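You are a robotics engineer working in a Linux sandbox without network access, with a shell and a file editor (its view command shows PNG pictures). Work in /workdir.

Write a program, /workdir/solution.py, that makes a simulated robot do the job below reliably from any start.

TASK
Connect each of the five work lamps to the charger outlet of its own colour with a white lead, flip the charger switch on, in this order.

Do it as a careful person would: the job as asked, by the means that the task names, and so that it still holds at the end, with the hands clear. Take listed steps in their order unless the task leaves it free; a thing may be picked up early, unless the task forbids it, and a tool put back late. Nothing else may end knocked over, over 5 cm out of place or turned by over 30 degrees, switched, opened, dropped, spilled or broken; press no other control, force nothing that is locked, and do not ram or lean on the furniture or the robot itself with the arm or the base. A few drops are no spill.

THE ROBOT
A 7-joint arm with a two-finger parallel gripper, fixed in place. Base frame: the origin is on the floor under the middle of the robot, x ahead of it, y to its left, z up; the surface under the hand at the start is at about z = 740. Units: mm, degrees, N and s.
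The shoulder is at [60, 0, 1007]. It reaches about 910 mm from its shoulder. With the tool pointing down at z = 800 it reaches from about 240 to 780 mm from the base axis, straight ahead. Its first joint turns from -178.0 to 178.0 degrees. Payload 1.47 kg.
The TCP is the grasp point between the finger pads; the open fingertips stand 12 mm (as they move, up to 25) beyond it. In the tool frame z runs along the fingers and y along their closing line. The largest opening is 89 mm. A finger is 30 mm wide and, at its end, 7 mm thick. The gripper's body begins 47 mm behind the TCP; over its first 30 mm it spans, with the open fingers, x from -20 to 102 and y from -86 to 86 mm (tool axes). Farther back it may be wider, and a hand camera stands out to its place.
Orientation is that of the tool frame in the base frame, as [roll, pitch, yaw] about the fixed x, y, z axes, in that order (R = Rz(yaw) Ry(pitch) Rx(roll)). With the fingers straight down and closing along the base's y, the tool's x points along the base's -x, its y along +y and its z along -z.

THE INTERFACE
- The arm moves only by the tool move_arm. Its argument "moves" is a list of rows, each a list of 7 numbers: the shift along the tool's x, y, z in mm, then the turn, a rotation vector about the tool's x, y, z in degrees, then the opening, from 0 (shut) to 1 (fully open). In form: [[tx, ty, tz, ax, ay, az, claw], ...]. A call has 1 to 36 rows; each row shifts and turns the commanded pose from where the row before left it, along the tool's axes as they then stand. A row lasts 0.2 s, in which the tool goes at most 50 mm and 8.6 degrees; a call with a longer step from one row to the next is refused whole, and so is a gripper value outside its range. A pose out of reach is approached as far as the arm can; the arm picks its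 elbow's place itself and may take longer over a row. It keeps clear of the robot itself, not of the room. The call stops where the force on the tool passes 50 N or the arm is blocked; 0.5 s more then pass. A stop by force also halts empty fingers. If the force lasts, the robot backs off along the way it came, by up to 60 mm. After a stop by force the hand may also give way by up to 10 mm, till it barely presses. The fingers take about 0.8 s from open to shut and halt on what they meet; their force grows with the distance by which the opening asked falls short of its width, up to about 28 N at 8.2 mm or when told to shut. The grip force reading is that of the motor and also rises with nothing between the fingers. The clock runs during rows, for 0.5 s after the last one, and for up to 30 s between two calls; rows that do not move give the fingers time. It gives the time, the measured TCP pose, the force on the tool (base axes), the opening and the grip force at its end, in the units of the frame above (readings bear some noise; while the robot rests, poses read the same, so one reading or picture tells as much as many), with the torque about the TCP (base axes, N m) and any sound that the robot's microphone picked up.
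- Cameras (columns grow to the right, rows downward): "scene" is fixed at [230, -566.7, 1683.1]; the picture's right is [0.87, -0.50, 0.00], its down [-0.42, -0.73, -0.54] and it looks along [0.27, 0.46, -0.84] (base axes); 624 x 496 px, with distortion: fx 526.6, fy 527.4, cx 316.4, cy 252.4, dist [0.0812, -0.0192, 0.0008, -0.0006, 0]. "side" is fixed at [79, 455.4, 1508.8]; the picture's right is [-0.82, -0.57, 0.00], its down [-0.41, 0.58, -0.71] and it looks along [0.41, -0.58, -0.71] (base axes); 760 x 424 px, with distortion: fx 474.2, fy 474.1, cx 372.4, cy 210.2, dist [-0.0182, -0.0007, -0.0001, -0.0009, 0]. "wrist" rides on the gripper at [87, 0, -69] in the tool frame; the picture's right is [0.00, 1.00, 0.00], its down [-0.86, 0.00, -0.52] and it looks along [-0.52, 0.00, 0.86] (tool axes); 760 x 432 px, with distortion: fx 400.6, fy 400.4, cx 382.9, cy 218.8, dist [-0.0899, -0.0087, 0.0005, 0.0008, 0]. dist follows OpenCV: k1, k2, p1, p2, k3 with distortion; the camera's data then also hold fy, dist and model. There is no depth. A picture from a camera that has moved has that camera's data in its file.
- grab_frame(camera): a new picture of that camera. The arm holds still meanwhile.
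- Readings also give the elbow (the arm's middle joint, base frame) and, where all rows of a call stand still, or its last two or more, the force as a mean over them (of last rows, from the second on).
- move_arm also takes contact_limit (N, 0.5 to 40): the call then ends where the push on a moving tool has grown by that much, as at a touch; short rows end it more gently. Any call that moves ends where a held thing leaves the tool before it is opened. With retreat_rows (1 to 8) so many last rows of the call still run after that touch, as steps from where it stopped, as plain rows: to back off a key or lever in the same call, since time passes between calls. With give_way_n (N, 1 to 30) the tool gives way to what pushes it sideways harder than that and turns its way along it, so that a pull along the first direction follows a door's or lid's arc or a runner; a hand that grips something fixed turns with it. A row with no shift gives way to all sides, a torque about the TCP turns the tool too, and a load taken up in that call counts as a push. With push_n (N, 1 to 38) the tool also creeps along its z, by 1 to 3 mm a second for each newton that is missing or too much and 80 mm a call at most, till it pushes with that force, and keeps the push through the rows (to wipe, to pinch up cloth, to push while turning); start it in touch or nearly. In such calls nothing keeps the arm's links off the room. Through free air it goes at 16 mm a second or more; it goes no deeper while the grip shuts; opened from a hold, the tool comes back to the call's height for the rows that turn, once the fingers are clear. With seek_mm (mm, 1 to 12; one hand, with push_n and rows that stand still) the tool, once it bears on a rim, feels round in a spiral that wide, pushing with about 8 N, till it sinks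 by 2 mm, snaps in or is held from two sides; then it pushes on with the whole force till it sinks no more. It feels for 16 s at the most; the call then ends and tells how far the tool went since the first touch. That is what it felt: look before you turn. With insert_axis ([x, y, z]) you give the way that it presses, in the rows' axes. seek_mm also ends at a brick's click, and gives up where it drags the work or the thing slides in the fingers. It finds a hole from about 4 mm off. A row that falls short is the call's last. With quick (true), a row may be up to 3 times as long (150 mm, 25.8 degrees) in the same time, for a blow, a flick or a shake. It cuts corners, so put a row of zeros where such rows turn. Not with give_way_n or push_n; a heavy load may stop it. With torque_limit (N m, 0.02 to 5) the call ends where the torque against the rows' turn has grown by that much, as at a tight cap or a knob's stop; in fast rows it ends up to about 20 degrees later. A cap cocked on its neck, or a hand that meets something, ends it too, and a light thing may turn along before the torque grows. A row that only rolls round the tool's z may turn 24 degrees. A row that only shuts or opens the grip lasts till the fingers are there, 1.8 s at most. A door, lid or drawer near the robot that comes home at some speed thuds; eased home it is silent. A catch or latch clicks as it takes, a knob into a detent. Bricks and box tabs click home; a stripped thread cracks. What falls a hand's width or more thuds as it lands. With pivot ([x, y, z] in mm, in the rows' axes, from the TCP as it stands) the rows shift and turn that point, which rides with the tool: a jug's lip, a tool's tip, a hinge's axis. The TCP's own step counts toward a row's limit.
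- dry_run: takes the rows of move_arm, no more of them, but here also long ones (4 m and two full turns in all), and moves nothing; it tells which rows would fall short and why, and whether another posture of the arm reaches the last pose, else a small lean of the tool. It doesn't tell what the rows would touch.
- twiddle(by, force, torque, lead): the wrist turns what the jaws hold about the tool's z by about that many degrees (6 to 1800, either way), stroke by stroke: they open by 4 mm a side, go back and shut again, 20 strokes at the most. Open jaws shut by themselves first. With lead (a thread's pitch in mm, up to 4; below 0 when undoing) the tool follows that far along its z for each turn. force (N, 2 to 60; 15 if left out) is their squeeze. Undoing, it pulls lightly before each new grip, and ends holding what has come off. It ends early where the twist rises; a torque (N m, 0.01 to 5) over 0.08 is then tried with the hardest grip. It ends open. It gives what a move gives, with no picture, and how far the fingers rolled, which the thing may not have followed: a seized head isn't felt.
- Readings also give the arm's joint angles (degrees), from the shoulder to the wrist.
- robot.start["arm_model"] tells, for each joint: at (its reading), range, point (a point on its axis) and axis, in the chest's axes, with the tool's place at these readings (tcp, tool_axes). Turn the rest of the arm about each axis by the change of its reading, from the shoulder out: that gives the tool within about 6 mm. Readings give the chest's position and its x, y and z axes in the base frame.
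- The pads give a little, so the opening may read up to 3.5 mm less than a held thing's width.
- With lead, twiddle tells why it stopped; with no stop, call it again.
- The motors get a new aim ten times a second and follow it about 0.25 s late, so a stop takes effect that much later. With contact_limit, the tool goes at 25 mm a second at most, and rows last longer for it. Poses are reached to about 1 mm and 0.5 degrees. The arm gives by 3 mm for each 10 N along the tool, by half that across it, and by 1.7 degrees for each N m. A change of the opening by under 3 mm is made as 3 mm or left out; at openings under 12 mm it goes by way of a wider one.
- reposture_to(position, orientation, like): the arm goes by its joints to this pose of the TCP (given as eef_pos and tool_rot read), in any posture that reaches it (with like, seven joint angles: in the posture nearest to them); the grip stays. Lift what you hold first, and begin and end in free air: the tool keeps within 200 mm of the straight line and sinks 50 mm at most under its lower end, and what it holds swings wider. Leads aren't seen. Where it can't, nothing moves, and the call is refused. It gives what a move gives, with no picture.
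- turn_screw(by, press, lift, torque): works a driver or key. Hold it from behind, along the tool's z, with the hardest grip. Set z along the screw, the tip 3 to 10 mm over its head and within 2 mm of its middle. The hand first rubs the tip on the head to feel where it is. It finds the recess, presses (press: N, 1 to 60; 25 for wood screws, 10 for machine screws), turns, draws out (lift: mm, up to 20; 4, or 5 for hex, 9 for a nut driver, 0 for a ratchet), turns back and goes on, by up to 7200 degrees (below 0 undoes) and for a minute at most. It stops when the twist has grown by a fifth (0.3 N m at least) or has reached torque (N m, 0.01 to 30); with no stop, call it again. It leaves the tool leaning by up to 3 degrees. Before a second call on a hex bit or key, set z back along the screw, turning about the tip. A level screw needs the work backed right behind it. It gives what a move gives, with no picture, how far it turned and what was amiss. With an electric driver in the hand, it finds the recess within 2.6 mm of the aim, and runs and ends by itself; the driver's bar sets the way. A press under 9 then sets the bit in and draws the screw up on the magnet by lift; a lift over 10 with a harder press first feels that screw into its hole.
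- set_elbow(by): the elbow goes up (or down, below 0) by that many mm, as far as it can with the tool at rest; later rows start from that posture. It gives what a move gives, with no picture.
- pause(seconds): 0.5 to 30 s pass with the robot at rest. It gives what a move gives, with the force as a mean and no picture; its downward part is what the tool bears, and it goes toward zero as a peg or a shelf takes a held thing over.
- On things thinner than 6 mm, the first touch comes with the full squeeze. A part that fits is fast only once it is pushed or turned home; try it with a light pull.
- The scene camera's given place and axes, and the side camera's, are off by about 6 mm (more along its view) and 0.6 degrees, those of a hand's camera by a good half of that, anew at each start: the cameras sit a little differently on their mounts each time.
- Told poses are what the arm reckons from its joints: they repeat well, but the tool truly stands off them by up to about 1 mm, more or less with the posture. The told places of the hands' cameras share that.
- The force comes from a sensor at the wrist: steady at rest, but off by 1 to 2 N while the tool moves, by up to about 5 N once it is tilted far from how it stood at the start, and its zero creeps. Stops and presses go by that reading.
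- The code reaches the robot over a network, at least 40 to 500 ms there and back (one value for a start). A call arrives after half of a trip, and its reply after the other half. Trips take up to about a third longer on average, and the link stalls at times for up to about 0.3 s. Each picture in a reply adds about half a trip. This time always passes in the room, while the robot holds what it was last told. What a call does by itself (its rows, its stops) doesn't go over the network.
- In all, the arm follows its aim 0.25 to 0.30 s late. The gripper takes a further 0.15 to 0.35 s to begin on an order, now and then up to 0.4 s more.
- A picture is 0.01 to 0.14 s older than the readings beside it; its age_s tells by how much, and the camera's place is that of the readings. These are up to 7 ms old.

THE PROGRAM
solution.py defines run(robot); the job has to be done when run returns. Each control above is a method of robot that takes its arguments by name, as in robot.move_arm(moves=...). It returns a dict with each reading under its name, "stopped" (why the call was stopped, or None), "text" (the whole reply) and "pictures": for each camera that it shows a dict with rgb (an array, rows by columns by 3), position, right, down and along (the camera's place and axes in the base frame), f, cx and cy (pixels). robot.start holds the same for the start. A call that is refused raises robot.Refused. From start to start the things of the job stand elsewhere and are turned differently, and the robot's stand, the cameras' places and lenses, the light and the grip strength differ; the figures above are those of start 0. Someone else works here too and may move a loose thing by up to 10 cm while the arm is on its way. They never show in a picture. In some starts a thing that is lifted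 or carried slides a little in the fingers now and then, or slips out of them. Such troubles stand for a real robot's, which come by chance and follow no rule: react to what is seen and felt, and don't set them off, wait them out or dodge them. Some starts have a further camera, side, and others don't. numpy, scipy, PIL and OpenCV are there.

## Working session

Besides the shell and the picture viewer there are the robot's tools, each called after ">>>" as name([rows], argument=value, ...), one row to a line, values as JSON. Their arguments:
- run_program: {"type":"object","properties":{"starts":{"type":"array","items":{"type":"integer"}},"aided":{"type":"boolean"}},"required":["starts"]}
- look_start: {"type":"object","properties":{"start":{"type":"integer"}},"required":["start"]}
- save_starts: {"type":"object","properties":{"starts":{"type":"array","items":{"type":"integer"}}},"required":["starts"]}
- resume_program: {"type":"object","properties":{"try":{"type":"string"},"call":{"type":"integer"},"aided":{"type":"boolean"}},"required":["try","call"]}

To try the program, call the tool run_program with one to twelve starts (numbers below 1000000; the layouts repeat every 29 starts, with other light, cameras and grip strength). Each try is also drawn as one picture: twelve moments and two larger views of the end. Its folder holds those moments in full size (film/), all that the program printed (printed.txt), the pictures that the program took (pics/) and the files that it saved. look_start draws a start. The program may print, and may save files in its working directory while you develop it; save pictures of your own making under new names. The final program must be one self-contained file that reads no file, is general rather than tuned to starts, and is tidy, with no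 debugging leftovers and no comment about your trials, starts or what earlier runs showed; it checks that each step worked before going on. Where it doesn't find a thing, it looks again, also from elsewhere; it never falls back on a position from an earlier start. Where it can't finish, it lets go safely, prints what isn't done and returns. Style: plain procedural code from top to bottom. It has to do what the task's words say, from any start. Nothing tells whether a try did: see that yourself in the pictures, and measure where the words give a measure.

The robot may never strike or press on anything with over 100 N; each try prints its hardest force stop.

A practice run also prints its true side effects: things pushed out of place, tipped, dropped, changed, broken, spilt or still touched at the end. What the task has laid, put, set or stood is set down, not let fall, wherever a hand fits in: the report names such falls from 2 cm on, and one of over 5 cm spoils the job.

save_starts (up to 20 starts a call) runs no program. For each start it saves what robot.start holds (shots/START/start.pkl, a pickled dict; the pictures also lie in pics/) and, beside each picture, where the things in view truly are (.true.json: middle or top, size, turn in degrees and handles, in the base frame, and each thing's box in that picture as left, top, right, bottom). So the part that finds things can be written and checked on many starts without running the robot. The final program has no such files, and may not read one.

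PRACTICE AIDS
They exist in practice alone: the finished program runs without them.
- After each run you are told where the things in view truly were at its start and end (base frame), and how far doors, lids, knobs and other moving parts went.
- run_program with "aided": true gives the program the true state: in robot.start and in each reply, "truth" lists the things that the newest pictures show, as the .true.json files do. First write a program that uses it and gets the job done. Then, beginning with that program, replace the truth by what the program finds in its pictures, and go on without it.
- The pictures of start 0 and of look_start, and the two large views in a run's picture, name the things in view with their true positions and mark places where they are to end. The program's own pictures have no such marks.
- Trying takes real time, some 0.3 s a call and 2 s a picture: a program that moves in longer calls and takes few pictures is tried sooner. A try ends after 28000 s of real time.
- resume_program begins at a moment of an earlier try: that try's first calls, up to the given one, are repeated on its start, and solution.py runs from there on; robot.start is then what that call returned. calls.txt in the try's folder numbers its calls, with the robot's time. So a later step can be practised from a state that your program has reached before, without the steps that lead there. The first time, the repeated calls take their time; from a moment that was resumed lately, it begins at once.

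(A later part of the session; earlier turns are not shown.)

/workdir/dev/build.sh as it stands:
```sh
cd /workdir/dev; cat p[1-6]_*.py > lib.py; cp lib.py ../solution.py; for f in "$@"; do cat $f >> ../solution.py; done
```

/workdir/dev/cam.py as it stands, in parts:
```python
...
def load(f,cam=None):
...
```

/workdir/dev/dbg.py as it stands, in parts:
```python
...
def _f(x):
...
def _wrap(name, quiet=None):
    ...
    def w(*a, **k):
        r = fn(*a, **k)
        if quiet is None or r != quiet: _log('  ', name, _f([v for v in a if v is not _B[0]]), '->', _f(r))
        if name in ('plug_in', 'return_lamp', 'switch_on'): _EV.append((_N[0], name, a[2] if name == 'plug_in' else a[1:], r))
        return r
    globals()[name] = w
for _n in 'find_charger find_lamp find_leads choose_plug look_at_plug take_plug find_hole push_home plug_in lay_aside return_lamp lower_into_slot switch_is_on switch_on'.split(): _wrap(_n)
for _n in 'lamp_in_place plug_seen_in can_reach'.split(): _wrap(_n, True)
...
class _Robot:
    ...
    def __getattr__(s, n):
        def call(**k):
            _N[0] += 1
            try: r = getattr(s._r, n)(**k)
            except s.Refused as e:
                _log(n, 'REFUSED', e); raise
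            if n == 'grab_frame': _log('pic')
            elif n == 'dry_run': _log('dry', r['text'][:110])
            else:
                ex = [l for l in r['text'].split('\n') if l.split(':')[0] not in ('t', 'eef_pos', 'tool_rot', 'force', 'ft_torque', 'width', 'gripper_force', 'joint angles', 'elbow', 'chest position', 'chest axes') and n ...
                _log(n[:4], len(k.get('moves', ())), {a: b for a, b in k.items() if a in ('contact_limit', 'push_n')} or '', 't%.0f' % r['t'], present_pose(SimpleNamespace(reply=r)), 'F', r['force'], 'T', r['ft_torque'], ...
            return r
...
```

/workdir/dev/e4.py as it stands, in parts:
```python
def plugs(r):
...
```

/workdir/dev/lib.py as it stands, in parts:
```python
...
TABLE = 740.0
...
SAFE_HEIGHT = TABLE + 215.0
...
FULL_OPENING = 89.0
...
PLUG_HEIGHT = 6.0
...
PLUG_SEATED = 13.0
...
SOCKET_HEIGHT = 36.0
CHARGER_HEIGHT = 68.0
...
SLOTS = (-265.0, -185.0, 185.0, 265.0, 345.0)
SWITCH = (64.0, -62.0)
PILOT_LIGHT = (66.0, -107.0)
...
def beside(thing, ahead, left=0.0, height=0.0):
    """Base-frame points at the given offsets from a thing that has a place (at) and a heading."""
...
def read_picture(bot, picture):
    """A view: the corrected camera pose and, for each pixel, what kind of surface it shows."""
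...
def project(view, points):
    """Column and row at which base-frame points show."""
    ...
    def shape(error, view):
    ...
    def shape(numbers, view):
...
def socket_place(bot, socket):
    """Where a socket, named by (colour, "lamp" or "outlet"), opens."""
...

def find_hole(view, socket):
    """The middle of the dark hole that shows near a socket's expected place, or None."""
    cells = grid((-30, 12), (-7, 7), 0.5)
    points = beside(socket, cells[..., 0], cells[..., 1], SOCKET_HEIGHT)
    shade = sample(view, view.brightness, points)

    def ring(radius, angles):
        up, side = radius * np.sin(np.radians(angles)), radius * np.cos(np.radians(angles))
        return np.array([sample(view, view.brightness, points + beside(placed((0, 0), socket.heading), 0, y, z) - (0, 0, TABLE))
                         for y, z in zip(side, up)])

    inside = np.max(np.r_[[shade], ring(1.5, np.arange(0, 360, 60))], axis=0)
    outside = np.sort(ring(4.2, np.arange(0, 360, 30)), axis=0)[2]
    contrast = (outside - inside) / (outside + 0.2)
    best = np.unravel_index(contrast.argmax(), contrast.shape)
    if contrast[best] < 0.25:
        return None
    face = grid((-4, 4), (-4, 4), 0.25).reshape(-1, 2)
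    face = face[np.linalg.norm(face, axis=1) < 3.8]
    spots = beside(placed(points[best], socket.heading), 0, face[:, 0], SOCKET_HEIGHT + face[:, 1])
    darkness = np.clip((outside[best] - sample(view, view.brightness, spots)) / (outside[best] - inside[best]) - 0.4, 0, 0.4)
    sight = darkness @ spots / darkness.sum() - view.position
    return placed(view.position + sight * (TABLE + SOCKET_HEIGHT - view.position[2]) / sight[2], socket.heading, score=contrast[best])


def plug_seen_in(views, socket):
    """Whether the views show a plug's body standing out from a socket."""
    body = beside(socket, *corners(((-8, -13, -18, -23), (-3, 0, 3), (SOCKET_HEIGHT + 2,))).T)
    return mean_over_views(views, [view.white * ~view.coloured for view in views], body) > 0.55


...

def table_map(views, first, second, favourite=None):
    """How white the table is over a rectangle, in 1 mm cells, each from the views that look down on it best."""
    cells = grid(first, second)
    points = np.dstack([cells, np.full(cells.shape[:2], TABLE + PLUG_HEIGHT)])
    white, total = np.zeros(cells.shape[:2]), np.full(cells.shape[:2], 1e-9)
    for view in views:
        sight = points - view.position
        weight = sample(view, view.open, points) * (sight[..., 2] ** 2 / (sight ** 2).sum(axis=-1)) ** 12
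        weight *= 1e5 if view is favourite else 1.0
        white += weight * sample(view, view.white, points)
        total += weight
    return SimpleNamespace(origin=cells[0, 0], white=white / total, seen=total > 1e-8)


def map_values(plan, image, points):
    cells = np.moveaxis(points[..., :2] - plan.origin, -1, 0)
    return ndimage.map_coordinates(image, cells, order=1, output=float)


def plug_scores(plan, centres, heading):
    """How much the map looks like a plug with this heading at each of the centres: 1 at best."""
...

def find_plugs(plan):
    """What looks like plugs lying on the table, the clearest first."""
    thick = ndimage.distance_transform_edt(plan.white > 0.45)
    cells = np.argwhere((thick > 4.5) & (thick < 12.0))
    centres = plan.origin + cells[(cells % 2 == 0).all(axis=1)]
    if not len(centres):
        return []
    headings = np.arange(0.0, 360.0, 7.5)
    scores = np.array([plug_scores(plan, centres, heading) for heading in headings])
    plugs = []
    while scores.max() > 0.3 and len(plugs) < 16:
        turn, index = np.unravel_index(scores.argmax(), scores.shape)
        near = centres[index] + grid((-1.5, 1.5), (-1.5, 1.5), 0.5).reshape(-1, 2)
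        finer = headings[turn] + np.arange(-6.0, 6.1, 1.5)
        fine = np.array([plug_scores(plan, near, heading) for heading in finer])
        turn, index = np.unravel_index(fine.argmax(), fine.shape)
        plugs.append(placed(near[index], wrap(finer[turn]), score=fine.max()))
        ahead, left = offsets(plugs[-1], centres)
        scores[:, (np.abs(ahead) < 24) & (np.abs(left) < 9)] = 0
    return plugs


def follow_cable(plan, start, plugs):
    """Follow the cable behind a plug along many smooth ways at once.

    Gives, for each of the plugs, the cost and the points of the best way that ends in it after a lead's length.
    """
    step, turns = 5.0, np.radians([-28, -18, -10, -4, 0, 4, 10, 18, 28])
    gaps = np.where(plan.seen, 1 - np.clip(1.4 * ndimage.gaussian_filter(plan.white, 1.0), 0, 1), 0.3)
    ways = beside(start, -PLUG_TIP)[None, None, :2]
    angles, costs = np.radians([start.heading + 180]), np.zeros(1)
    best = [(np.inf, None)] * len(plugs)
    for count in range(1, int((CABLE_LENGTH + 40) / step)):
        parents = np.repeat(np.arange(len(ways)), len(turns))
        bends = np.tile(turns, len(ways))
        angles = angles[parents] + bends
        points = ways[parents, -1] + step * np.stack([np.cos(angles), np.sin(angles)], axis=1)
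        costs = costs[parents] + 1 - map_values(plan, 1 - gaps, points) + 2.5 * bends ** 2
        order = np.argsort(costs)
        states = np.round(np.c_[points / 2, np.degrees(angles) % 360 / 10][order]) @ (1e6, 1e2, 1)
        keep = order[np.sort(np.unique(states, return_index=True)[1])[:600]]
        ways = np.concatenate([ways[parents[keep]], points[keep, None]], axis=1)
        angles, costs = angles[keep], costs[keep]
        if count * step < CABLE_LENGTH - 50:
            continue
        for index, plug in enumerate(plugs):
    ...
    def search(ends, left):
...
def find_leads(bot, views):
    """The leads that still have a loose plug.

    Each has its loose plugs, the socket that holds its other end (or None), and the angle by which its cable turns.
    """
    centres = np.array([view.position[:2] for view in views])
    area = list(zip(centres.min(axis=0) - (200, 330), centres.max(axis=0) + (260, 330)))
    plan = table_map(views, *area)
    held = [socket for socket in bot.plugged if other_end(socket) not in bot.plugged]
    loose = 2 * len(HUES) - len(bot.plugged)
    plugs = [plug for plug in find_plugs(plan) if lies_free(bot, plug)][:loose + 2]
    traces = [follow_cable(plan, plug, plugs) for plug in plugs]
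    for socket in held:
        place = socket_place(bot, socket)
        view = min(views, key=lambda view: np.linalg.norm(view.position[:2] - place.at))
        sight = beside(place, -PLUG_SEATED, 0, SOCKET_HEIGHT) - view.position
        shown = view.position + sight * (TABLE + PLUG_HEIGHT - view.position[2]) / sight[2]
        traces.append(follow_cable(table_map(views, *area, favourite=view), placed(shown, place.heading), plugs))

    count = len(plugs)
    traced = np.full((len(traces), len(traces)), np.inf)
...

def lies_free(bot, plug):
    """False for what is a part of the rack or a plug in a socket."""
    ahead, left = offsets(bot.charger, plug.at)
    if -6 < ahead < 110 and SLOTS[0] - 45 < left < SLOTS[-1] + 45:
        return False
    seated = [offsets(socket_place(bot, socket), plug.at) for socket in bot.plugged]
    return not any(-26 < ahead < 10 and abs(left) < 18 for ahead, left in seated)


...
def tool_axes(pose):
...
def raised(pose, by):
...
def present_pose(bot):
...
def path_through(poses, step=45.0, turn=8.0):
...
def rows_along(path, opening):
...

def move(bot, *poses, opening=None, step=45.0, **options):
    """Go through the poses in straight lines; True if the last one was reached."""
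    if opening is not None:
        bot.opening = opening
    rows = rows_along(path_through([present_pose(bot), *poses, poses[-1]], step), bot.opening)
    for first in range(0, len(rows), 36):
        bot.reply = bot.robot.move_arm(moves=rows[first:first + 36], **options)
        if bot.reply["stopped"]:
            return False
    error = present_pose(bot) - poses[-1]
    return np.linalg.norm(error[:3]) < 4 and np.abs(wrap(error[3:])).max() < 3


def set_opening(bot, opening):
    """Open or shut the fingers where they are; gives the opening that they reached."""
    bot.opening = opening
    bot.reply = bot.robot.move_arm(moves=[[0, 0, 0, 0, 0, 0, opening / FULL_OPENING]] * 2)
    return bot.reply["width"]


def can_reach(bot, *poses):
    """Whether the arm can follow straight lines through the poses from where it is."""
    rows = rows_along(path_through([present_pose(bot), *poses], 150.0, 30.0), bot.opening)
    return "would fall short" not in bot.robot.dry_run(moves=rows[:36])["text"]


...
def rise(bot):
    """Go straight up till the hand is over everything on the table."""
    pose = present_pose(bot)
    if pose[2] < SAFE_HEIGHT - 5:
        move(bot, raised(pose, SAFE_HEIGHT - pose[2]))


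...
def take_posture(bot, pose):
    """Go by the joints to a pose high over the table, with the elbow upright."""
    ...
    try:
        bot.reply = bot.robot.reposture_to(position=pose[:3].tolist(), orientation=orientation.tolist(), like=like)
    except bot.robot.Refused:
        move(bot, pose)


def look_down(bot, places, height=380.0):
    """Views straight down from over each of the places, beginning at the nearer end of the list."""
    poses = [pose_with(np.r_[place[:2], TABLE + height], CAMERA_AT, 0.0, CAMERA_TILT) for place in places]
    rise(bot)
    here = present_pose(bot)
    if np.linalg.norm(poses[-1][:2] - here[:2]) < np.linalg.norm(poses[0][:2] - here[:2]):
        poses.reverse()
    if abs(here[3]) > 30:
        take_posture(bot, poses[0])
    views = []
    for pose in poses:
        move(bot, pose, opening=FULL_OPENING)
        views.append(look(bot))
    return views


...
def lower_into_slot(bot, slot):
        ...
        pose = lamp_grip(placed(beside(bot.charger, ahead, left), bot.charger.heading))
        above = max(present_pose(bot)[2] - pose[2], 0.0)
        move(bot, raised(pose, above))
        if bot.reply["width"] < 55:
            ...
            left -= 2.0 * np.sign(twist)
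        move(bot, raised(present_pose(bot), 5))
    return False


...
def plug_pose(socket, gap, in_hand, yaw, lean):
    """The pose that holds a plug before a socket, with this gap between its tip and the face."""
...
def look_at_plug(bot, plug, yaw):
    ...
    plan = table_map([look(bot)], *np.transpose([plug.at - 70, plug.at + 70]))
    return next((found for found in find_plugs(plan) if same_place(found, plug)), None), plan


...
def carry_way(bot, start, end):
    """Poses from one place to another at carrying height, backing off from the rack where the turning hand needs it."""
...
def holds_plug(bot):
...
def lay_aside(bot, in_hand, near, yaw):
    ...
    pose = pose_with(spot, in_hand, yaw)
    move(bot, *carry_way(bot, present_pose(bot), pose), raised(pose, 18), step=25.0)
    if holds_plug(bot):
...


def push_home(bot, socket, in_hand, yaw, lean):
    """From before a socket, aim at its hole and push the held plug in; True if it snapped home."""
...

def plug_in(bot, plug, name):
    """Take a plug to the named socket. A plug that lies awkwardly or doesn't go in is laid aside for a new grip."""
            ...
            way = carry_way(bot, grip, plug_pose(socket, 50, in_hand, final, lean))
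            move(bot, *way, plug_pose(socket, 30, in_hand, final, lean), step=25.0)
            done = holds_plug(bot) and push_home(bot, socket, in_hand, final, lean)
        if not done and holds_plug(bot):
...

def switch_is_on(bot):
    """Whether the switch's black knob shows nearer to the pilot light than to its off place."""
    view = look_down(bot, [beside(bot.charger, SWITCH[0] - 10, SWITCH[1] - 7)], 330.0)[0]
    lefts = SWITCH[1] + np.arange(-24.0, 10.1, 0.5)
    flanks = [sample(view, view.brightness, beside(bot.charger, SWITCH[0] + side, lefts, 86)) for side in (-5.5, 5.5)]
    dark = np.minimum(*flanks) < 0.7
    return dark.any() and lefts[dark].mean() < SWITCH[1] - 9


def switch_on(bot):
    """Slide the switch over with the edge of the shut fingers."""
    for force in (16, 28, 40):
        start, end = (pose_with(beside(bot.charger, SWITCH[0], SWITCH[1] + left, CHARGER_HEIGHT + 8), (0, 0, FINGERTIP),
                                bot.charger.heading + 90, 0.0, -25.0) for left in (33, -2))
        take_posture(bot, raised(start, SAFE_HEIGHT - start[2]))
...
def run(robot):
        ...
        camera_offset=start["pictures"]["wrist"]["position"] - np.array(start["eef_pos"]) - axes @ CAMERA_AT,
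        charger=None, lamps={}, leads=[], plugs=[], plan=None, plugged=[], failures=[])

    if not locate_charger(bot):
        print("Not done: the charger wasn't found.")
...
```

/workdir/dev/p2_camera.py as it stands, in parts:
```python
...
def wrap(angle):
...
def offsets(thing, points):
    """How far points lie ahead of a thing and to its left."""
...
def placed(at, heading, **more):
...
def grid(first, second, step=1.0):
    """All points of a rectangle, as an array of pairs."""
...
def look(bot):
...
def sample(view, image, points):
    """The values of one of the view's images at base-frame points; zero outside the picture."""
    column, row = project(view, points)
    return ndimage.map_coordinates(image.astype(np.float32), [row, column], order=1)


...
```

View /workdir/runs/011_start0/film.png

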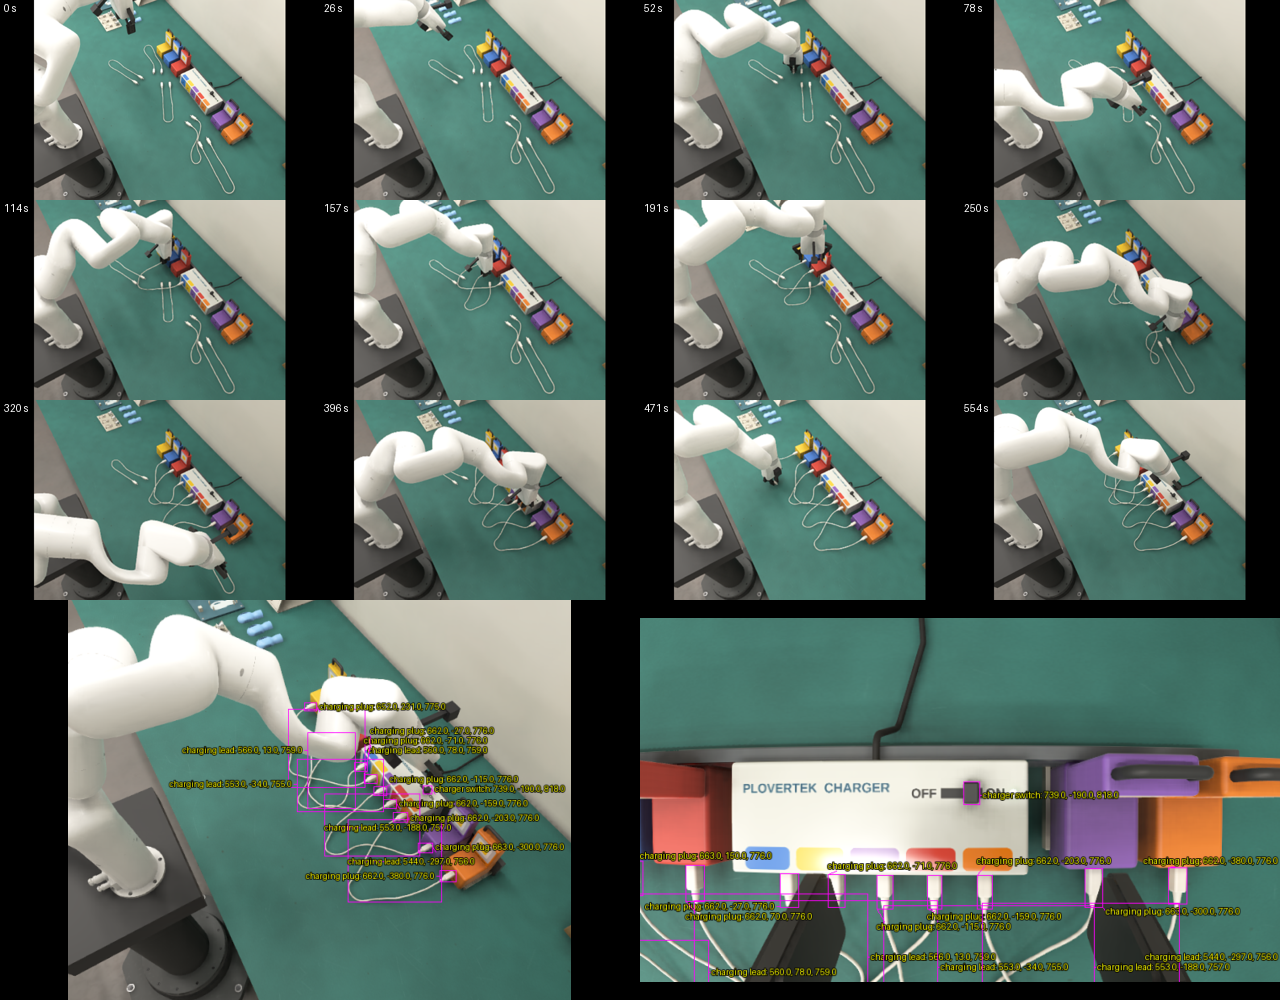

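```bash
cd /workdir/runs/011_start0; awk '$1>=229 && $1<=238' log.txt | cut -c1-200; awk '$1>=268 && $1<=282' log.txt | cut -c1-200; grep find_hole log.txt | cut -c1-100; grep "in_place\|seen_in" log.txt | cut -c1-150; grep -m1 -o "stopped in row.*" log.txt; ls pics | tail -12; python3 ../../dev/sheet.py ../../view/s.jpg 2 0.75 map_046.png map_096.png map_146.png map_196.png map_221.png map_246.png
```

```text
229 move 16  t432 [616.9 228.8 795.4 179.9  -0.1   0.1] F [-0.2, 0.0, 0.0] T [-0.01, -0.02, 0.01] w 11.8 j3 19 j7 -148 
230 move 2  t433 [624.3 228.  796.3 179.9  -0.1   0.1] F [0.1, 0.2, 0.3] T [-0.05, 0.01, 0.01] w 11.8 j3 19 j7 -148 
231 pic
231    find_hole [. <675.1 228.6 h0.1>] -> <671.4 230.1 h0.1 s0.41>
232 move 2  t434 [638.1 230.7 796.2 180.4  -0.1   0.1] F [0.0, 0.2, 0.5] T [-0.05, 0.01, 0.0] w 11.8 j3 19 j7 -149 
233 move 2  t435 [640.2 229.5 795.1 179.8   0.3  -0.2] F [0.0, 0.4, 0.3] T [-0.06, 0.01, 0.0] w 11.8 j3 19 j7 -149 
234 move 10 {'contact_limit': 22} t438 [657.4 230.8 796.3 180.2   0.7   0.5] F [-19.7, -4.3, 6.7] T [-0.12, 0.12, -0.23] w 11.8 j3 18 j7 -150 heard: snap
234    push_home [<675.1 228.6 h0.1> [-5.4  0.  19.9] 180.1 -0.0] -> True
235 move 2  t440 [657.4 230.6 796.3 180.2   0.7   0.5] F [0.0, 0.2, 0.4] T [-0.04, 0.01, 0.0] w 21.8 j3 18 j7 -150 mean force: [-0.18, 0.07, 0.44]
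236 move 2  t441 [663.5 231.7 840.2 180.1   0.5   0.3] F [-4.0, -0.7, -1.0] T [-0.03, 0.1, -0.05] w 21.8 j3 19 j7 -151 
236    plug_in [<523.0 122.2 h-60.0 s0.96> [yellow lamp]] -> True
237 move 4  t442 [665.1 230.7 957.  180.2  -0.    0.3] F [0.1, 0.2, 0.3] T [-0.04, 0.04, 0.01] w 21.8 j3 21 j7 -153 
238 repo 0  t447 [ 486.   214.9 1015.6    0.1   30.9    0. ] F [-1.0, 0.2, -0.4] T [-0.03, -0.16, -0.04] w 21.8 j3 5 j7 48 
268 move 6  t498 [ 487.7 -225.7 1015.7    0.2   31.2    0. ] F [-0.8, -0.1, -0.5] T [0.01, -0.15, -0.01] w 88.8 j3 -57 j7 -19 
269 pic
270 move 6  t501 [ 486.5 -445.2 1015.1   -0.2   31.1    0. ] F [-0.9, -0.1, 0.0] T [0.02, -0.12, -0.01] w 88.8 j3 -104 j7 -40 
271 pic
272 repo 0  t505 [ 728.2 -143.8  954.7   89.9    0.1  -25.1] F [-0.6, 0.3, -0.5] T [-0.04, -0.12, -0.04] w 88.8 j3 -26 j7 -120 
273 move 2  t507 [ 728.3 -143.6  954.8   89.9    0.1  -25.1] F [-0.7, 0.0, -0.4] T [0.0, -0.12, -0.02] w 0.0 j3 -26 j7 -120 mean force: [-0.67, -0.05, -0.3]
274 move 4  t508 [ 727.5 -144.6  863.2   90.5   -0.2  -24.7] F [-0.4, 0.0, -0.1] T [0.0, -0.07, -0.02] w 0.0 j3 -22 j7 -127 
275 move 2 {'contact_limit': 6} t510 [ 728.4 -144.6  839.2   89.8    0.2  -25. ] F [-0.6, 0.3, -0.2] T [-0.04, -0.09, -0.03] w 0.0 j3 -20 j7 -129 
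276 move 13 {'contact_limit': 16} t513 [ 729.2 -169.   839.4   90.3    0.7  -24.9] F [-5.7, 9.8, 2.3] T [0.15, -0.05, -0.02] w 0.0 j3 -18 j7 -132 heard: click
277 move 2  t514 [ 727.8 -153.9  837.6   90.    -0.9  -25.3] F [-0.5, 0.1, -0.6] T [-0.02, -0.11, -0.01] w 0.0 j3 -19 j7 -129 
278 move 4  t516 [ 727.8 -154.7  955.8   89.9   -0.9  -25.3] F [-0.8, -0.1, -0.2] T [0.0, -0.12, -0.01] w 0.0 j3 -27 j7 -121 
279 repo 0  t518 [ 690.4 -184.5  966.1    0.2   31.2    0.3] F [-0.8, -0.3, -0.5] T [0.04, -0.14, 0.0] w 0.0 j3 -28 j7 -44 
280 move 2  t519 [ 691.2 -183.5  964.4   -0.3   30.9   -0.1] F [-0.9, 0.0, -0.4] T [0.01, -0.15, -0.01] w 68.8 j3 -28 j7 -42 
281 pic
281    switch_is_on [] -> False
282 repo 0  t522 [ 728.5 -144.1  954.8   90.    -0.1  -24.8] F [-0.8, 0.1, -0.4] T [-0.01, -0.12, -0.01] w 88.8 j3 -27 j7 -120 
31    find_hole [. <674.6 -27.1 h0.1>] -> <671.5 -26.9 h0.1 s0.62>
56    find_hole [. <675.1 149.8 h0.1>] -> <671.5 150.1 h0.1 s0.61>
81    find_hole [. <675.2 70.0 h0.1>] -> <671.2 70.0 h0.1 s0.63>
106    find_hole [. <674.8 -159.1 h0.1>] -> <671.2 -158.5 h0.1 s0.61>
131    find_hole [. <675.7 -299.9 h0.1>] -> <671.6 -299.9 h0.1 s0.60>
156    find_hole [. <674.7 -115.1 h0.1>] -> <671.3 -115.1 h0.1 s0.54>
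181    find_hole [. <675.8 -379.3 h0.1>] -> <672.2 -379.8 h0.1 s0.66>
206    find_hole [. <674.8 -203.1 h0.1>] -> <671.1 -202.6 h0.1 s0.40>
231    find_hole [. <675.1 228.6 h0.1>] -> <671.4 230.1 h0.1 s0.41>
256    find_hole [. <674.7 -71.1 h0.1>] -> <671.3 -70.8 h0.1 s0.63>
stopped in row 10: the force on the tool changed by as much as was asked; the commanded pose now lies on the row's line, as far along as the tool got
305_wrist.json
305_wrist.png
307_wrist.json
307_wrist.png
309_wrist.json
309_wrist.png
319_wrist.json
319_wrist.png
330_wrist.json
330_wrist.png
341_wrist.json
341_wrist.png
```

View /workdir/view/s.jpg

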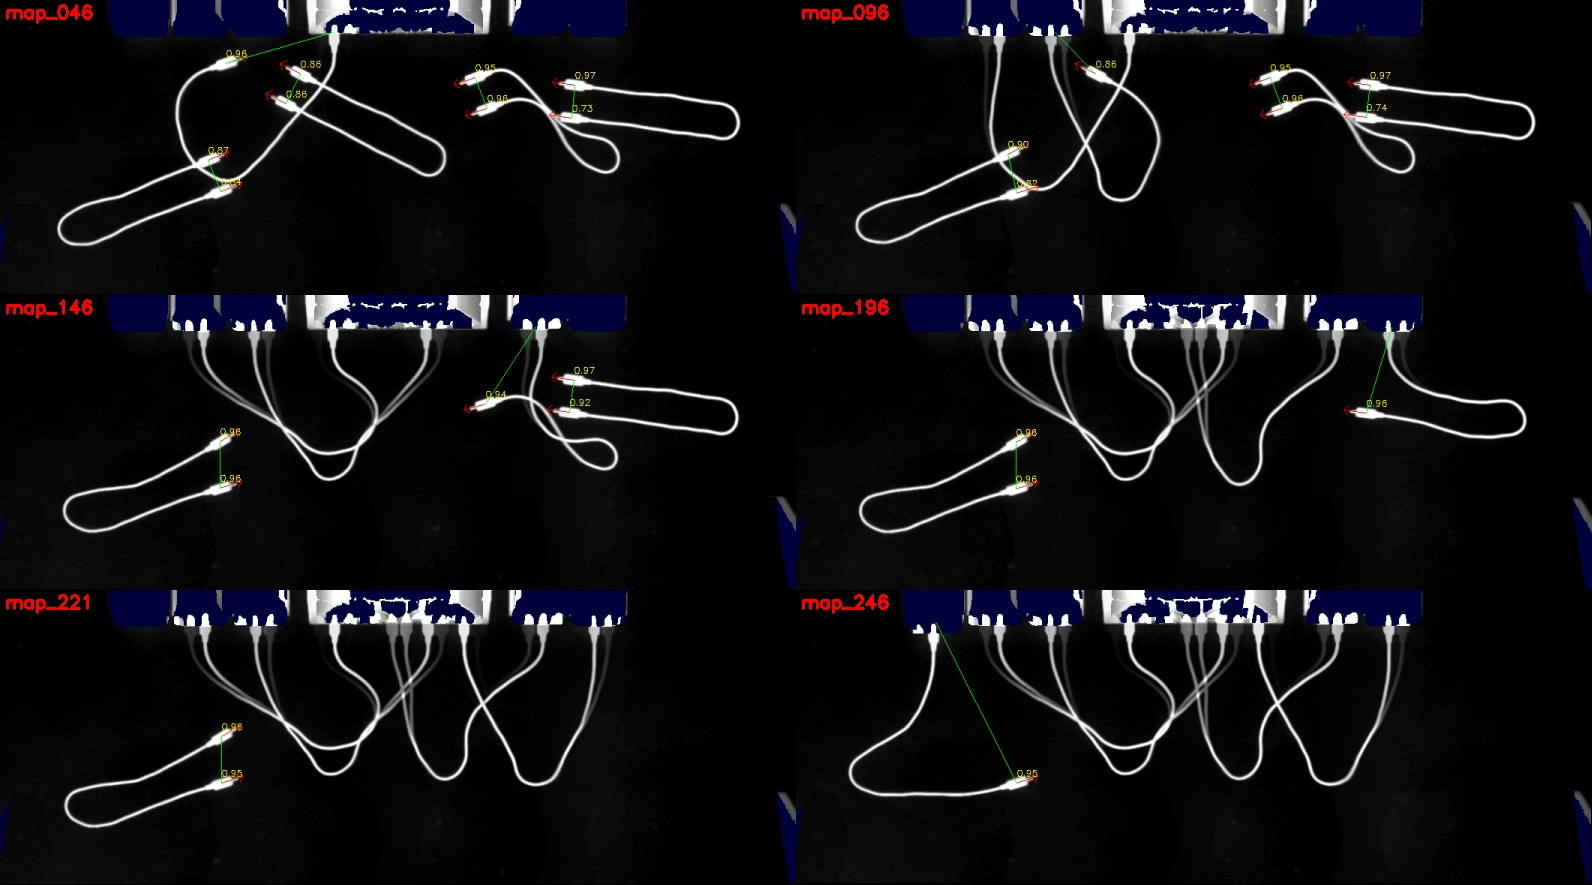

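```bash
cd /workdir/runs/011_start0; grep -h -i "reach" ../00[4-8]*/printed.txt | cut -c1-330 | sort | uniq | head -4; cat > /workdir/dev/rp.py <<'E'
import sys;sys.path.insert(0,'/workdir/dev')
from lib import *
import pickle,json,glob,os,re
np.set_printoptions(precision=2,suppress=True,linewidth=170)
def picfiles(run):
    calls=[int(l.split()[0]) for l in open(f'{run}/log.txt') if l.split()[1:2]==['pic']]
    fs=sorted(glob.glob(f'{run}/pics/*_wrist.png'),key=lambda f:int(os.path.basename(f).split('_')[0]))
    return dict(zip(calls,fs[len(fs)-len(calls):]))
def getbot(run,n): return SimpleNamespace(**pickle.load(open(f'{run}/bot_{n:03d}.pkl','rb')))
def getview(run,n,bot=None):
    f=picfiles(run)[n];j=json.load(open(f[:-3]+'json'));p={k:(np.array(v) if isinstance(v,list) else v) for k,v in j.items()}
    p['rgb']=cv2.imread(f)[:,:,::-1].copy();return read_picture(bot or getbot(run,n),p)
def lab(im,t):
    im=np.ascontiguousarray(im);cv2.putText(im,str(t),(3,14),0,.5,(0,0,255),1);return im
def sheet(ims,cols,out='/workdir/view/s.jpg'):
    h=max(i.shape[0] for i in ims);w=max(i.shape[1] for i in ims)
    ims=[cv2.copyMakeBorder(i,0,h-i.shape[0],0,w-i.shape[1],0) for i in ims]
    while len(ims)%cols: ims.append(np.zeros((h,w,3),np.uint8))
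    cv2.imwrite(out,np.vstack([np.hstack(ims[r:r+cols]) for r in range(0,len(ims),cols)]))
def calls(run,key): return [int(l.split()[0]) for l in open(f'{run}/log.txt') if key in l]
E
cat pics/341_wrist.json | tr -d ' \n' | cut -c1-500; cd /workdir/dev; python3 -c "
from rp import *
run='../runs/011_start0';F=picfiles(run)
ims=[lab(cv2.resize(cv2.imread(F[n])[230:400,335:425],None,fx=2.6,fy=2.6,interpolation=cv2.INTER_CUBIC),n) for n in (31,56,206,231)]
for n in (11,281):
    v=getview(run,n,getbot(run,281));c,r=project(v,beside(getbot(run,281).charger,[64],-80,68));c,r=int(c[0]),int(r[0])
    ims.append(lab(cv2.resize(cv2.imread(F[n])[r-40:r+40,c-70:c+70],None,fx=2.2,fy=2.2,interpolation=cv2.INTER_CUBIC),n))
cv2.imwrite('../view/s.jpg',np.hstack(ims[:4]+[cv2.resize(np.vstack(ims[4:]),(387,442))]))
"
```

```text
    ['out of reach, approached as far as the arm can: row 2 (row 2: joint 7 at its end (1 is at the shoulder); short by 10.0 mm and 0.0 degrees)']
    ['out of reach, approached as far as the arm can: row 4 (row 4: the arm is stretched; short by 33.0 mm and 4.0 degrees)']
{"position":[729.7,-183.6,1069.3],"right":[0.0017,-1.0,0.0043],"down":[-1.0,-0.0017,0.002],"along":[-0.002,-0.0043,-1.0],"f":400.6,"cx":382.9,"cy":218.8,"fy":400.4,"dist":[-0.0899,-0.0087,0.0005,0.0008,0],"model":"radial","age_s":0.095}
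```

View /workdir/view/s.jpg

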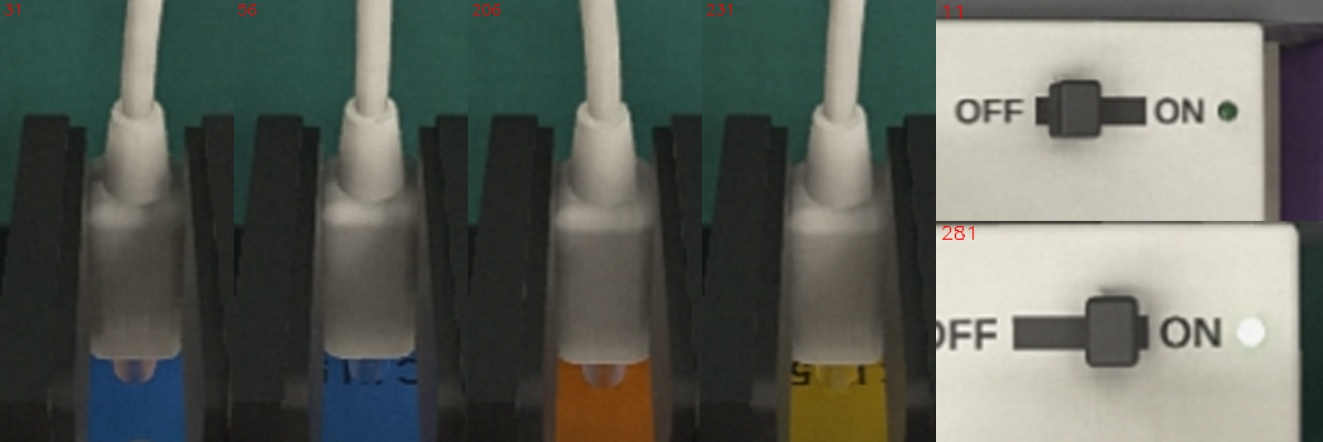

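```bash
cd /workdir/runs; grep -h -i -B1 -A1 "out of reach" 00[4-8]*/printed.txt | cut -c1-110 | head -12; cd ../dev; python3 -c "
from rp import *
run='../runs/011_start0';F=picfiles(run)
ims=[lab(cv2.resize(cv2.imread(F[n])[355:432,345:415],None,fx=3.6,fy=3.6,interpolation=cv2.INTER_CUBIC),n) for n in (31,56,156,206,231)]
sheet(ims,5)
"
```

```text
mv t 84.8 [736.9, -173.5, 866.5] [179.8, -1.1, -179.8] F [-0.1, 0.1, 0.0] T [0.01, -0.01, 0.0] w 0.0 22.5 q [1
    ['out of reach, approached as far as the arm can: row 2 (row 2: joint 7 at its end (1 is at the shoulder);
goto [ 680. -176.  900.] t 86.2 [679.0, -175.9, 900.5] [179.8, -0.8, -180.0] F [0.2, 0.2, 0.1] T [-0.02, 0.02,
--
goto [700. 300. 960.] t 29.9 [692.0, 232.3, 960.0] [179.8, 12.5, 90.1] F [0.0, 0.1, 0.1] T [-0.02, 0.0, 0.0] w
    ['out of reach, approached as far as the arm can: row 4 (row 4: the arm is stretched; short by 33.0 mm and
goto [ 700.  100. 1000.] t 34.0 [699.8, 98.8, 999.6] [-179.9, 0.3, -0.4] F [-0.1, 0.1, 0.0] T [-0.02, -0.01, 0
```

View /workdir/view/s.jpg

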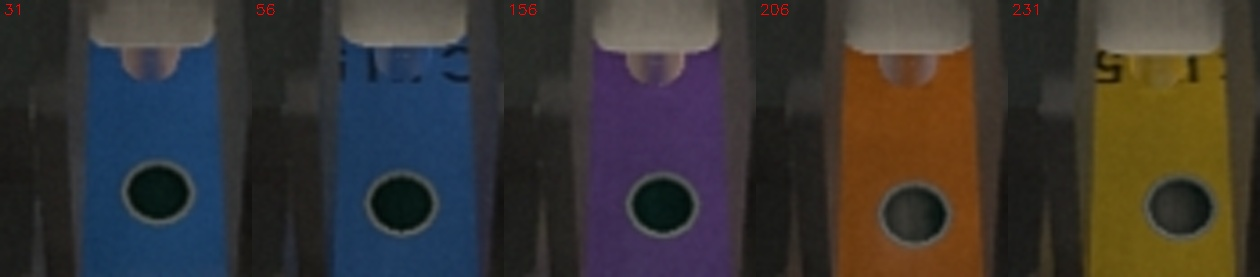

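```bash
cd /workdir/dev
python3 - <<'E'
import re
s=open('p3_rack.py').read()
i=s.index('def find_hole');j=s.index('def plug_seen_in')
s=s[:i]+'''def chroma(view, charger, colour):
    """How strongly each pixel is tinted with the hue of one of the charger's labels."""
    return view.saturation * view.brightness * np.maximum(np.cos(np.radians(2 * wrap(view.hue - charger.tones[colour][0]).clip(-45, 45))), 0)


def find_hole(view, tint, socket):
    """The round colourless hole that shows in a tinted face near a socket's expected place, or None."""
    level = placed((0, 0), socket.heading)
    angles = np.radians(np.arange(0, 360, 15))

    def ring(centres, radius):
        spots = beside(level, 0, radius * np.cos(angles), radius * np.sin(angles)) - (0, 0, TABLE)
        return sample(view, tint, centres[:, None] + spots)

    centres = beside(socket, *grid((-24, 16), (-7, 7), 0.25).reshape(-1, 2).T, SOCKET_HEIGHT)
    outside = ring(centres, 4.6)
    face = np.percentile(outside, 75, axis=1) + 0.03
    scores = (np.minimum(outside, face[:, None]).mean(axis=1) - ring(centres, 3.0).mean(axis=1) - 0.5 * ring(centres, 1.2).mean(axis=1)) / face
    if scores.max() < 0.5:
        return None
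    good = scores > scores.max() - 0.04
    return placed(centres[good].mean(axis=0), socket.heading, score=scores.max())


def plug_shift(view, tint, pose, in_hand):
    """How far across the line of sight the held plug's front edge shows from where it was gripped."""
    shifts = np.arange(-9.0, 9.1, 0.25)
    edge = in_hand + (-PLUG_SEATED, 0, -PLUG_HEIGHT)
    points = edge + shifts[:, None, None] * np.array([-0.6, 0, -0.8]) + np.outer((-4.2, 4.2), (0, 1, 0))
    profile = sample(view, tint, pose[:3] + points @ tool_axes(pose).T).max(axis=1)
    covered = np.flatnonzero(profile > 0.4 * profile.max())
    return shifts[covered[0]] if len(covered) else 0.0


'''+s[j:]
open('p3_rack.py','w').write(s)

s=open('p2_camera.py').read()
s=s.replace('''    column, row = project(view, points)
    return ndimage.map_coordinates(image.astype(np.float32), [row, column], order=1)
''','''    return ndimage.map_coordinates(image.astype(np.float32), project(view, points)[::-1], order=1)
''')
open('p2_camera.py','w').write(s)

s=open('p4_leads.py').read()
i=s.index('def table_map');j=s.index('def map_values')
s=s[:i]+'''def table_map(views, first, second, favourite=None):
    """How white the table is over a rectangle, in 1 mm cells, each from the views that look down on it best."""
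    coarse = grid(first, second, 4.0)
    points = np.dstack([coarse, np.full(coarse.shape[:2], TABLE + PLUG_HEIGHT)])
    white, total = 0.0, 1e-9

    def finer(values):
        return cv2.resize(values.astype(np.float32), None, fx=4, fy=4)

    for view in views:
        columns, rows = map(finer, project(view, points))
        sight = points - view.position
        weight = finer((sight[..., 2] ** 2 / (sight ** 2).sum(axis=-1)) ** 12 * (1e5 if view is favourite else 1))
        weight *= cv2.remap(np.uint8(view.open), columns, rows, cv2.INTER_NEAREST)
        white += weight * cv2.remap(np.float32(view.white), columns, rows, cv2.INTER_LINEAR)
        total += weight
    return SimpleNamespace(origin=coarse[0, 0] - 1.5, white=white / total, seen=total > 1e-8)


'''+s[j:]
s=s.replace('''    gaps = np.where(plan.seen, 1 - np.clip(1.4 * ndimage.gaussian_filter(plan.white, 1.0), 0, 1), 0.3)
''','''    cable = np.where(plan.seen, np.minimum(1.4 * cv2.GaussianBlur(plan.white, (0, 0), 1.0), 1), 0.7)
''').replace("map_values(plan, 1 - gaps, points)","map_values(plan, cable, points)")
s=s.replace('''    traces = [follow_cable(plan, plug, plugs) for plug in plugs]
''','''    traces = [follow_cable(plan, plug, plugs) for plug in plugs]
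''')
s=s.replace('''    thick = ndimage.distance_transform_edt(plan.white > 0.45)
    cells = np.argwhere((thick > 4.5) & (thick < 12.0))
    centres = plan.origin + cells[(cells % 2 == 0).all(axis=1)]
''','''    thick = cv2.distanceTransform(np.uint8(plan.white > 0.45), cv2.DIST_L2, 5)
    centres = plan.origin + 2 * np.argwhere(((thick > 4.8) & (thick < 12.0))[::2, ::2])
    centres = centres[wanted(centres)]
''')
s=s.replace('''def find_plugs(plan):
    """What looks like plugs lying on the table, the clearest first."""''','''def find_plugs(bot, plan):
    """What looks like loose plugs on the table, the clearest first."""''').replace("centres[wanted(centres)]","centres[off_the_rack(bot, centres)]")
s=s.replace("plugs = [plug for plug in find_plugs(plan) if lies_free(bot, plug)][:loose + 2]","plugs = find_plugs(bot, plan)[:loose + 2]")
s=s.replace("scores.max() > 0.3 and len(plugs) < 16","scores.max() > 0.35 and len(plugs) < 12")
i=s.index('def lies_free')
s=s[:i]
s=s.replace('''def find_plugs(bot, plan):''','''def off_the_rack(bot, points):
    """Which points are neither on the rack nor on a plug in a socket."""
    ahead, left = offsets(bot.charger, points)
    free = (ahead < -6) | (ahead > 110) | (left < SLOTS[0] - 45) | (left > SLOTS[-1] + 45)
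    for socket in bot.plugged:
        ahead, left = offsets(socket_place(bot, socket), points)
        free &= (ahead < -26) | (np.abs(left) > 18)
    return free


def find_plugs(bot, plan):''')
open('p4_leads.py','w').write(s)

s=open('p5_motion.py').read()
i=s.index('def move(');j=s.index('def set_opening')
s=s[:i]+'''def move(bot, *poses, opening=None, step=45.0, **options):
    """Go through the poses in straight lines; True if the last one was reached.

    Rows count from the commanded pose, which differs from the measured one under load, so bot.aim keeps it.
    """
    if opening is not None:
        bot.opening = opening
    path = path_through([bot.aim, *poses, poses[-1]], step)
    rows = rows_along(path, bot.opening)
    for first in range(0, len(rows), 36):
        bot.reply = bot.robot.move_arm(moves=rows[first:first + 36], **options)
        if bot.reply["stopped"] or "out of reach" in bot.reply["text"]:
            bot.aim = present_pose(bot)
            return False
    bot.aim = path[-1]
    return True


'''+s[j:]
s=s.replace("path_through([present_pose(bot), *poses], 150.0, 30.0)","path_through([bot.aim, *poses], 150.0, 30.0)")
s=s.replace('''    pose = present_pose(bot)
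    if pose[2] < SAFE_HEIGHT - 5:
        move(bot, raised(pose, SAFE_HEIGHT - pose[2]))''','''    if bot.aim[2] < SAFE_HEIGHT - 5:
        move(bot, raised(bot.aim, SAFE_HEIGHT - bot.aim[2]))''')
s=s.replace('''    except bot.robot.Refused:
        move(bot, pose)
''','''    except bot.robot.Refused:
        move(bot, pose)
        return
    here = present_pose(bot)
    bot.aim = here if bot.reply["stopped"] else np.r_[pose[:3], here[3] + wrap(pose[3] - here[3]), pose[4:]]
''')
s=s.replace('''    here = present_pose(bot)
    if np.linalg.norm(poses[-1][:2] - here[:2]) < np.linalg.norm(poses[0][:2] - here[:2]):
        poses.reverse()
    if abs(here[3]) > 30:
        take_posture(bot, poses[0])
    views = []
    for pose in poses:
        move(bot, pose, opening=FULL_OPENING)
        views.append(look(bot))
''','''    if np.linalg.norm(poses[-1][:2] - bot.aim[:2]) < np.linalg.norm(poses[0][:2] - bot.aim[:2]):
        poses.reverse()
    take_posture(bot, poses[0])
    if bot.opening < FULL_OPENING:
        set_opening(bot, FULL_OPENING)
    views = [look(bot)]
    for pose in poses[1:]:
        move(bot, pose)
        views.append(look(bot))
''')
open('p5_motion.py','w').write(s)

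s=open('p6_job.py').read()
i=s.index('def push_home');j=s.index('def plug_in(')
s=s[:i]+'''def push_home(bot, name, in_hand, yaw, lean):
    """From before a socket, aim at its hole and push the held plug in; True if it snapped home."""
    socket = socket_place(bot, name)
    for gap, side in ((17, 0), (28, 0), (20, 5), (20, -5)):
        guess = placed(beside(socket, 0, side), socket.heading)
        move(bot, plug_pose(guess, gap, in_hand, yaw, lean), contact_limit=8)
        if not holds_plug(bot):
            return False
        view = look(bot)
        tint = chroma(view, bot.charger, name[0])
        hole = find_hole(view, tint, guess)
        if hole:
            break
    else:
        return False
    plug_shift(view, tint, present_pose(bot), in_hand)
    backed = placed(beside(hole, -offsets(bot.charger, hole.at)[0]), hole.heading)
    move(bot, plug_pose(hole, 2, in_hand, yaw, lean), step=10.0)
    move(bot, plug_pose(backed, -22, in_hand, yaw, lean), contact_limit=22, step=4.0)
    heard = bot.reply["text"]
    for force in (20, 32):
        if "snap" in heard or not holds_plug(bot):
            break
        bot.reply = bot.robot.move_arm(moves=[[0, 0, 0, 0, 0, 0, 0]] * 5, push_n=force, seek_mm=5, insert_axis=[-1, 0, 0])
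        heard = bot.reply["text"]
    if np.linalg.norm(bot.reply["force"]) > 6:
        move(bot, present_pose(bot))
    if "snap" not in heard:
        move(bot, plug_pose(hole, 25, in_hand, yaw, lean), step=10.0)
    return "snap" in heard


'''+s[j:]
s=s.replace("plug_pose(socket, 30, in_hand, final, lean), step=25.0)\n            done = holds_plug(bot) and push_home(bot, socket, in_hand, final, lean)","plug_pose(socket, 28, in_hand, final, lean), step=25.0)\n            done = holds_plug(bot) and push_home(bot, name, in_hand, final, lean)")
s=s.replace('''    pose = present_pose(bot)
    move(bot, pose - np.r_[45 * tool_axes(pose)[:, 2], 0, 0, 0])
''','''    back = bot.aim + np.r_[tool_axes(bot.aim) @ (4, 0, -6), 0, 0, 0]
    clear = back + np.r_[tool_axes(bot.aim) @ (0, 0, -35), 0, 0, 0]
    move(bot, back, clear, raised(clear, SAFE_HEIGHT - clear[2]))
''')
s=s.replace("find_plugs(plan) if same_place","find_plugs(bot, plan) if same_place")
i=s.index('def switch_is_on');j=s.index('def switch_on')
s=s[:i]+'''def switch_is_on(bot):
    """Whether the switch's dark knob has gone over and the pilot light, dark while off, is lit."""
    view = look_down(bot, [beside(bot.charger, SWITCH[0] - 10, SWITCH[1] - 7)], 330.0)[0]
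    lefts = SWITCH[1] + np.arange(-26.0, 12.1, 0.5)
    flanks = np.array([sample(view, view.brightness, beside(bot.charger, SWITCH[0] + side, lefts, 86)) for side in (-7, 7)]).min(axis=0)
    knob = lefts[flanks <= (flanks.min() + flanks.max()) / 2].mean()
    pilot = sample(view, view.brightness, beside(bot.charger, *(PILOT_LIGHT + grid((-5, 5), (-3, 5)).reshape(-1, 2)).T, CHARGER_HEIGHT))
    return knob < SWITCH[1] - 9 and np.percentile(pilot, 5) > 0.75 * np.median(pilot)


'''+s[j:]
s=s.replace("for left in (33, -2))","for left in (33, -4))")
s=s.replace('''charger=None, lamps={}, leads=[], plugs=[], plan=None, plugged=[], failures=[])
''','''charger=None, lamps={}, leads=[], plugs=[], plan=None, plugged=[], failures=[])
    bot.aim = present_pose(bot)
''')
s=s.replace('''        above = max(present_pose(bot)[2] - pose[2], 0.0)
''','''        above = max(bot.aim[2] - pose[2], 0.0)
''').replace("move(bot, raised(present_pose(bot), 5))","move(bot, raised(bot.aim, 5))").replace("carry_way(bot, present_pose(bot), pose)","carry_way(bot, bot.aim, pose)")
open('p6_job.py','w').write(s)
s=open('dbg.py').read()
s=s.replace("find_hole push_home","find_hole plug_shift push_home").replace("'j7', round(r['joint angles'][6]),","'j7', round(r['joint angles'][6]), 'e', round(r['elbow'][2]),")
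s=s.replace("_f([v for v in a if v is not _B[0]])","'' if name in ('choose_plug', 'plug_shift') else _f([v for v in a if v is not _B[0] and np.ndim(v if isinstance(v, np.ndarray) else 0) < 2])")
s=s.replace("' | '.join(ex))","' | '.join(ex).replace(\"the force on the tool changed by as much as was asked; the commanded pose now lies on the row's line, as far along as the tool got\", 'limit'))")
open('dbg.py','w').write(s)
E
bash build.sh dbg.py; cat > o9.py <<'E'
from rp import *
import lib,time,cProfile,pstats
run='../runs/011_start0'
L=open(run+'/log.txt').read().split('\n')
for n in calls(run,'find_hole'):
    bot=getbot(run,n);v=getview(run,n)
    pl=[l for l in L if ' plug_in ' in l and int(l.split()[0])>n][0];name=tuple(re.search(r'\[(\w+) (lamp|outlet)\]',pl).groups())
    pose=np.array([float(x) for x in re.search(r'\[(.*?)\]',[l for l in L if l.startswith('%d move'%(n-1))][0]).group(1).split()])
    ih=np.array([float(x) for x in re.search(r'-> \[(.*?)\]',[l for l in L if ' take_plug ' in l and int(l.split()[0])<n][-1]).group(1).split()])
    t=chroma(v,bot.charger,name[0]);h=find_hole(v,t,socket_place(bot,name))
    print(n,name,h.at,'%.2f'%h.score,ih,plug_shift(v,t,pose,ih))
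bot=getbot(run,281)
for n in (11,281,291):
    lib.look_down=lambda *a:[getview(run,n,bot)];print(n,switch_is_on(bot))
bot=getbot(run,46);V=[getview(run,n) for n in (40,42,44,46)]
cProfile.run('r=find_leads(bot,V)','/tmp/p');pstats.Stats('/tmp/p').sort_stats('cumtime').print_stats('lib.py',6);print([(l.plugs[0].at,l.cost) for l in r])
E
python3 o9.py | grep -v '^$'
```

```text
31 ('blue', 'outlet') [671.61 -27.13] 0.87 [-5.5  0.  21. ] -2.25
56 ('blue', 'lamp') [671.57 150.09] 0.88 [-5.8  0.  20.9] -2.75
81 ('red', 'lamp') [671.2   70.06] 0.92 [-6.2  0.  20.5] -2.75
106 ('red', 'outlet') [ 671.39 -158.5 ] 0.91 [-4.8  0.  20.8] -3.25
131 ('purple', 'lamp') [ 671.61 -300.08] 0.92 [-6.3  0.  21. ] -2.75
156 ('purple', 'outlet') [ 671.47 -115.25] 0.89 [-6.2  0.  21.5] -2.0
181 ('orange', 'lamp') [ 672.27 -379.82] 0.92 [-6.4  0.  20.5] -2.25
206 ('orange', 'outlet') [ 671.32 -202.69] 0.85 [-5.4  0.  19.8] -3.25
231 ('yellow', 'lamp') [671.51 230.  ] 0.83 [-5.4  0.  19.9] -2.75
256 ('yellow', 'outlet') [671.46 -70.78] 0.90 [-6.   0.  20.7] -2.5
11 False
281 True
291 True
Mon Dec 28 10:18:46 2026    /tmp/p
         174307 function calls (174078 primitive calls) in 5.351 seconds
   Ordered by: cumulative time
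   List reduced from 164 to 106 due to restriction <'lib.py'>
   List reduced from 106 to 6 due to restriction <6>
   ncalls  tottime  percall  cumtime  percall filename:lineno(function)
        1    0.002    0.002    5.348    5.348 /workdir/dev/lib.py:488(find_leads)
       10    1.704    0.170    3.963    0.396 /workdir/dev/lib.py:434(follow_cable)
     1049    0.190    0.000    1.553    0.001 /workdir/dev/lib.py:386(map_values)
        1    0.006    0.006    1.164    1.164 /workdir/dev/lib.py:412(find_plugs)
      129    0.257    0.002    1.150    0.009 /workdir/dev/lib.py:391(plug_scores)
[(array([619.53,  15.66]), np.float64(2.3789497203802132)), (array([505.03, 139.16]), np.float64(2.6852544695520333)), (array([ 574.03, -232.34]), np.float64(3.590801009479041)), (array([634.53, 115.16]), np.float64(2.3611937425092604)), (array([ 605.53, -349.84]), np.float64(2.3082206988878156))]
```

```bash
cd /workdir/dev; cat > x2.py <<'E'

def connect_lamps(bot):
    print({c:(round(offsets(bot.charger,l.at)[0]),round(offsets(bot.charger,l.at)[1])) for c,l in bot.lamps.items()})
E
bash build.sh dbg.py x2.py
```

```text
(no output)
```

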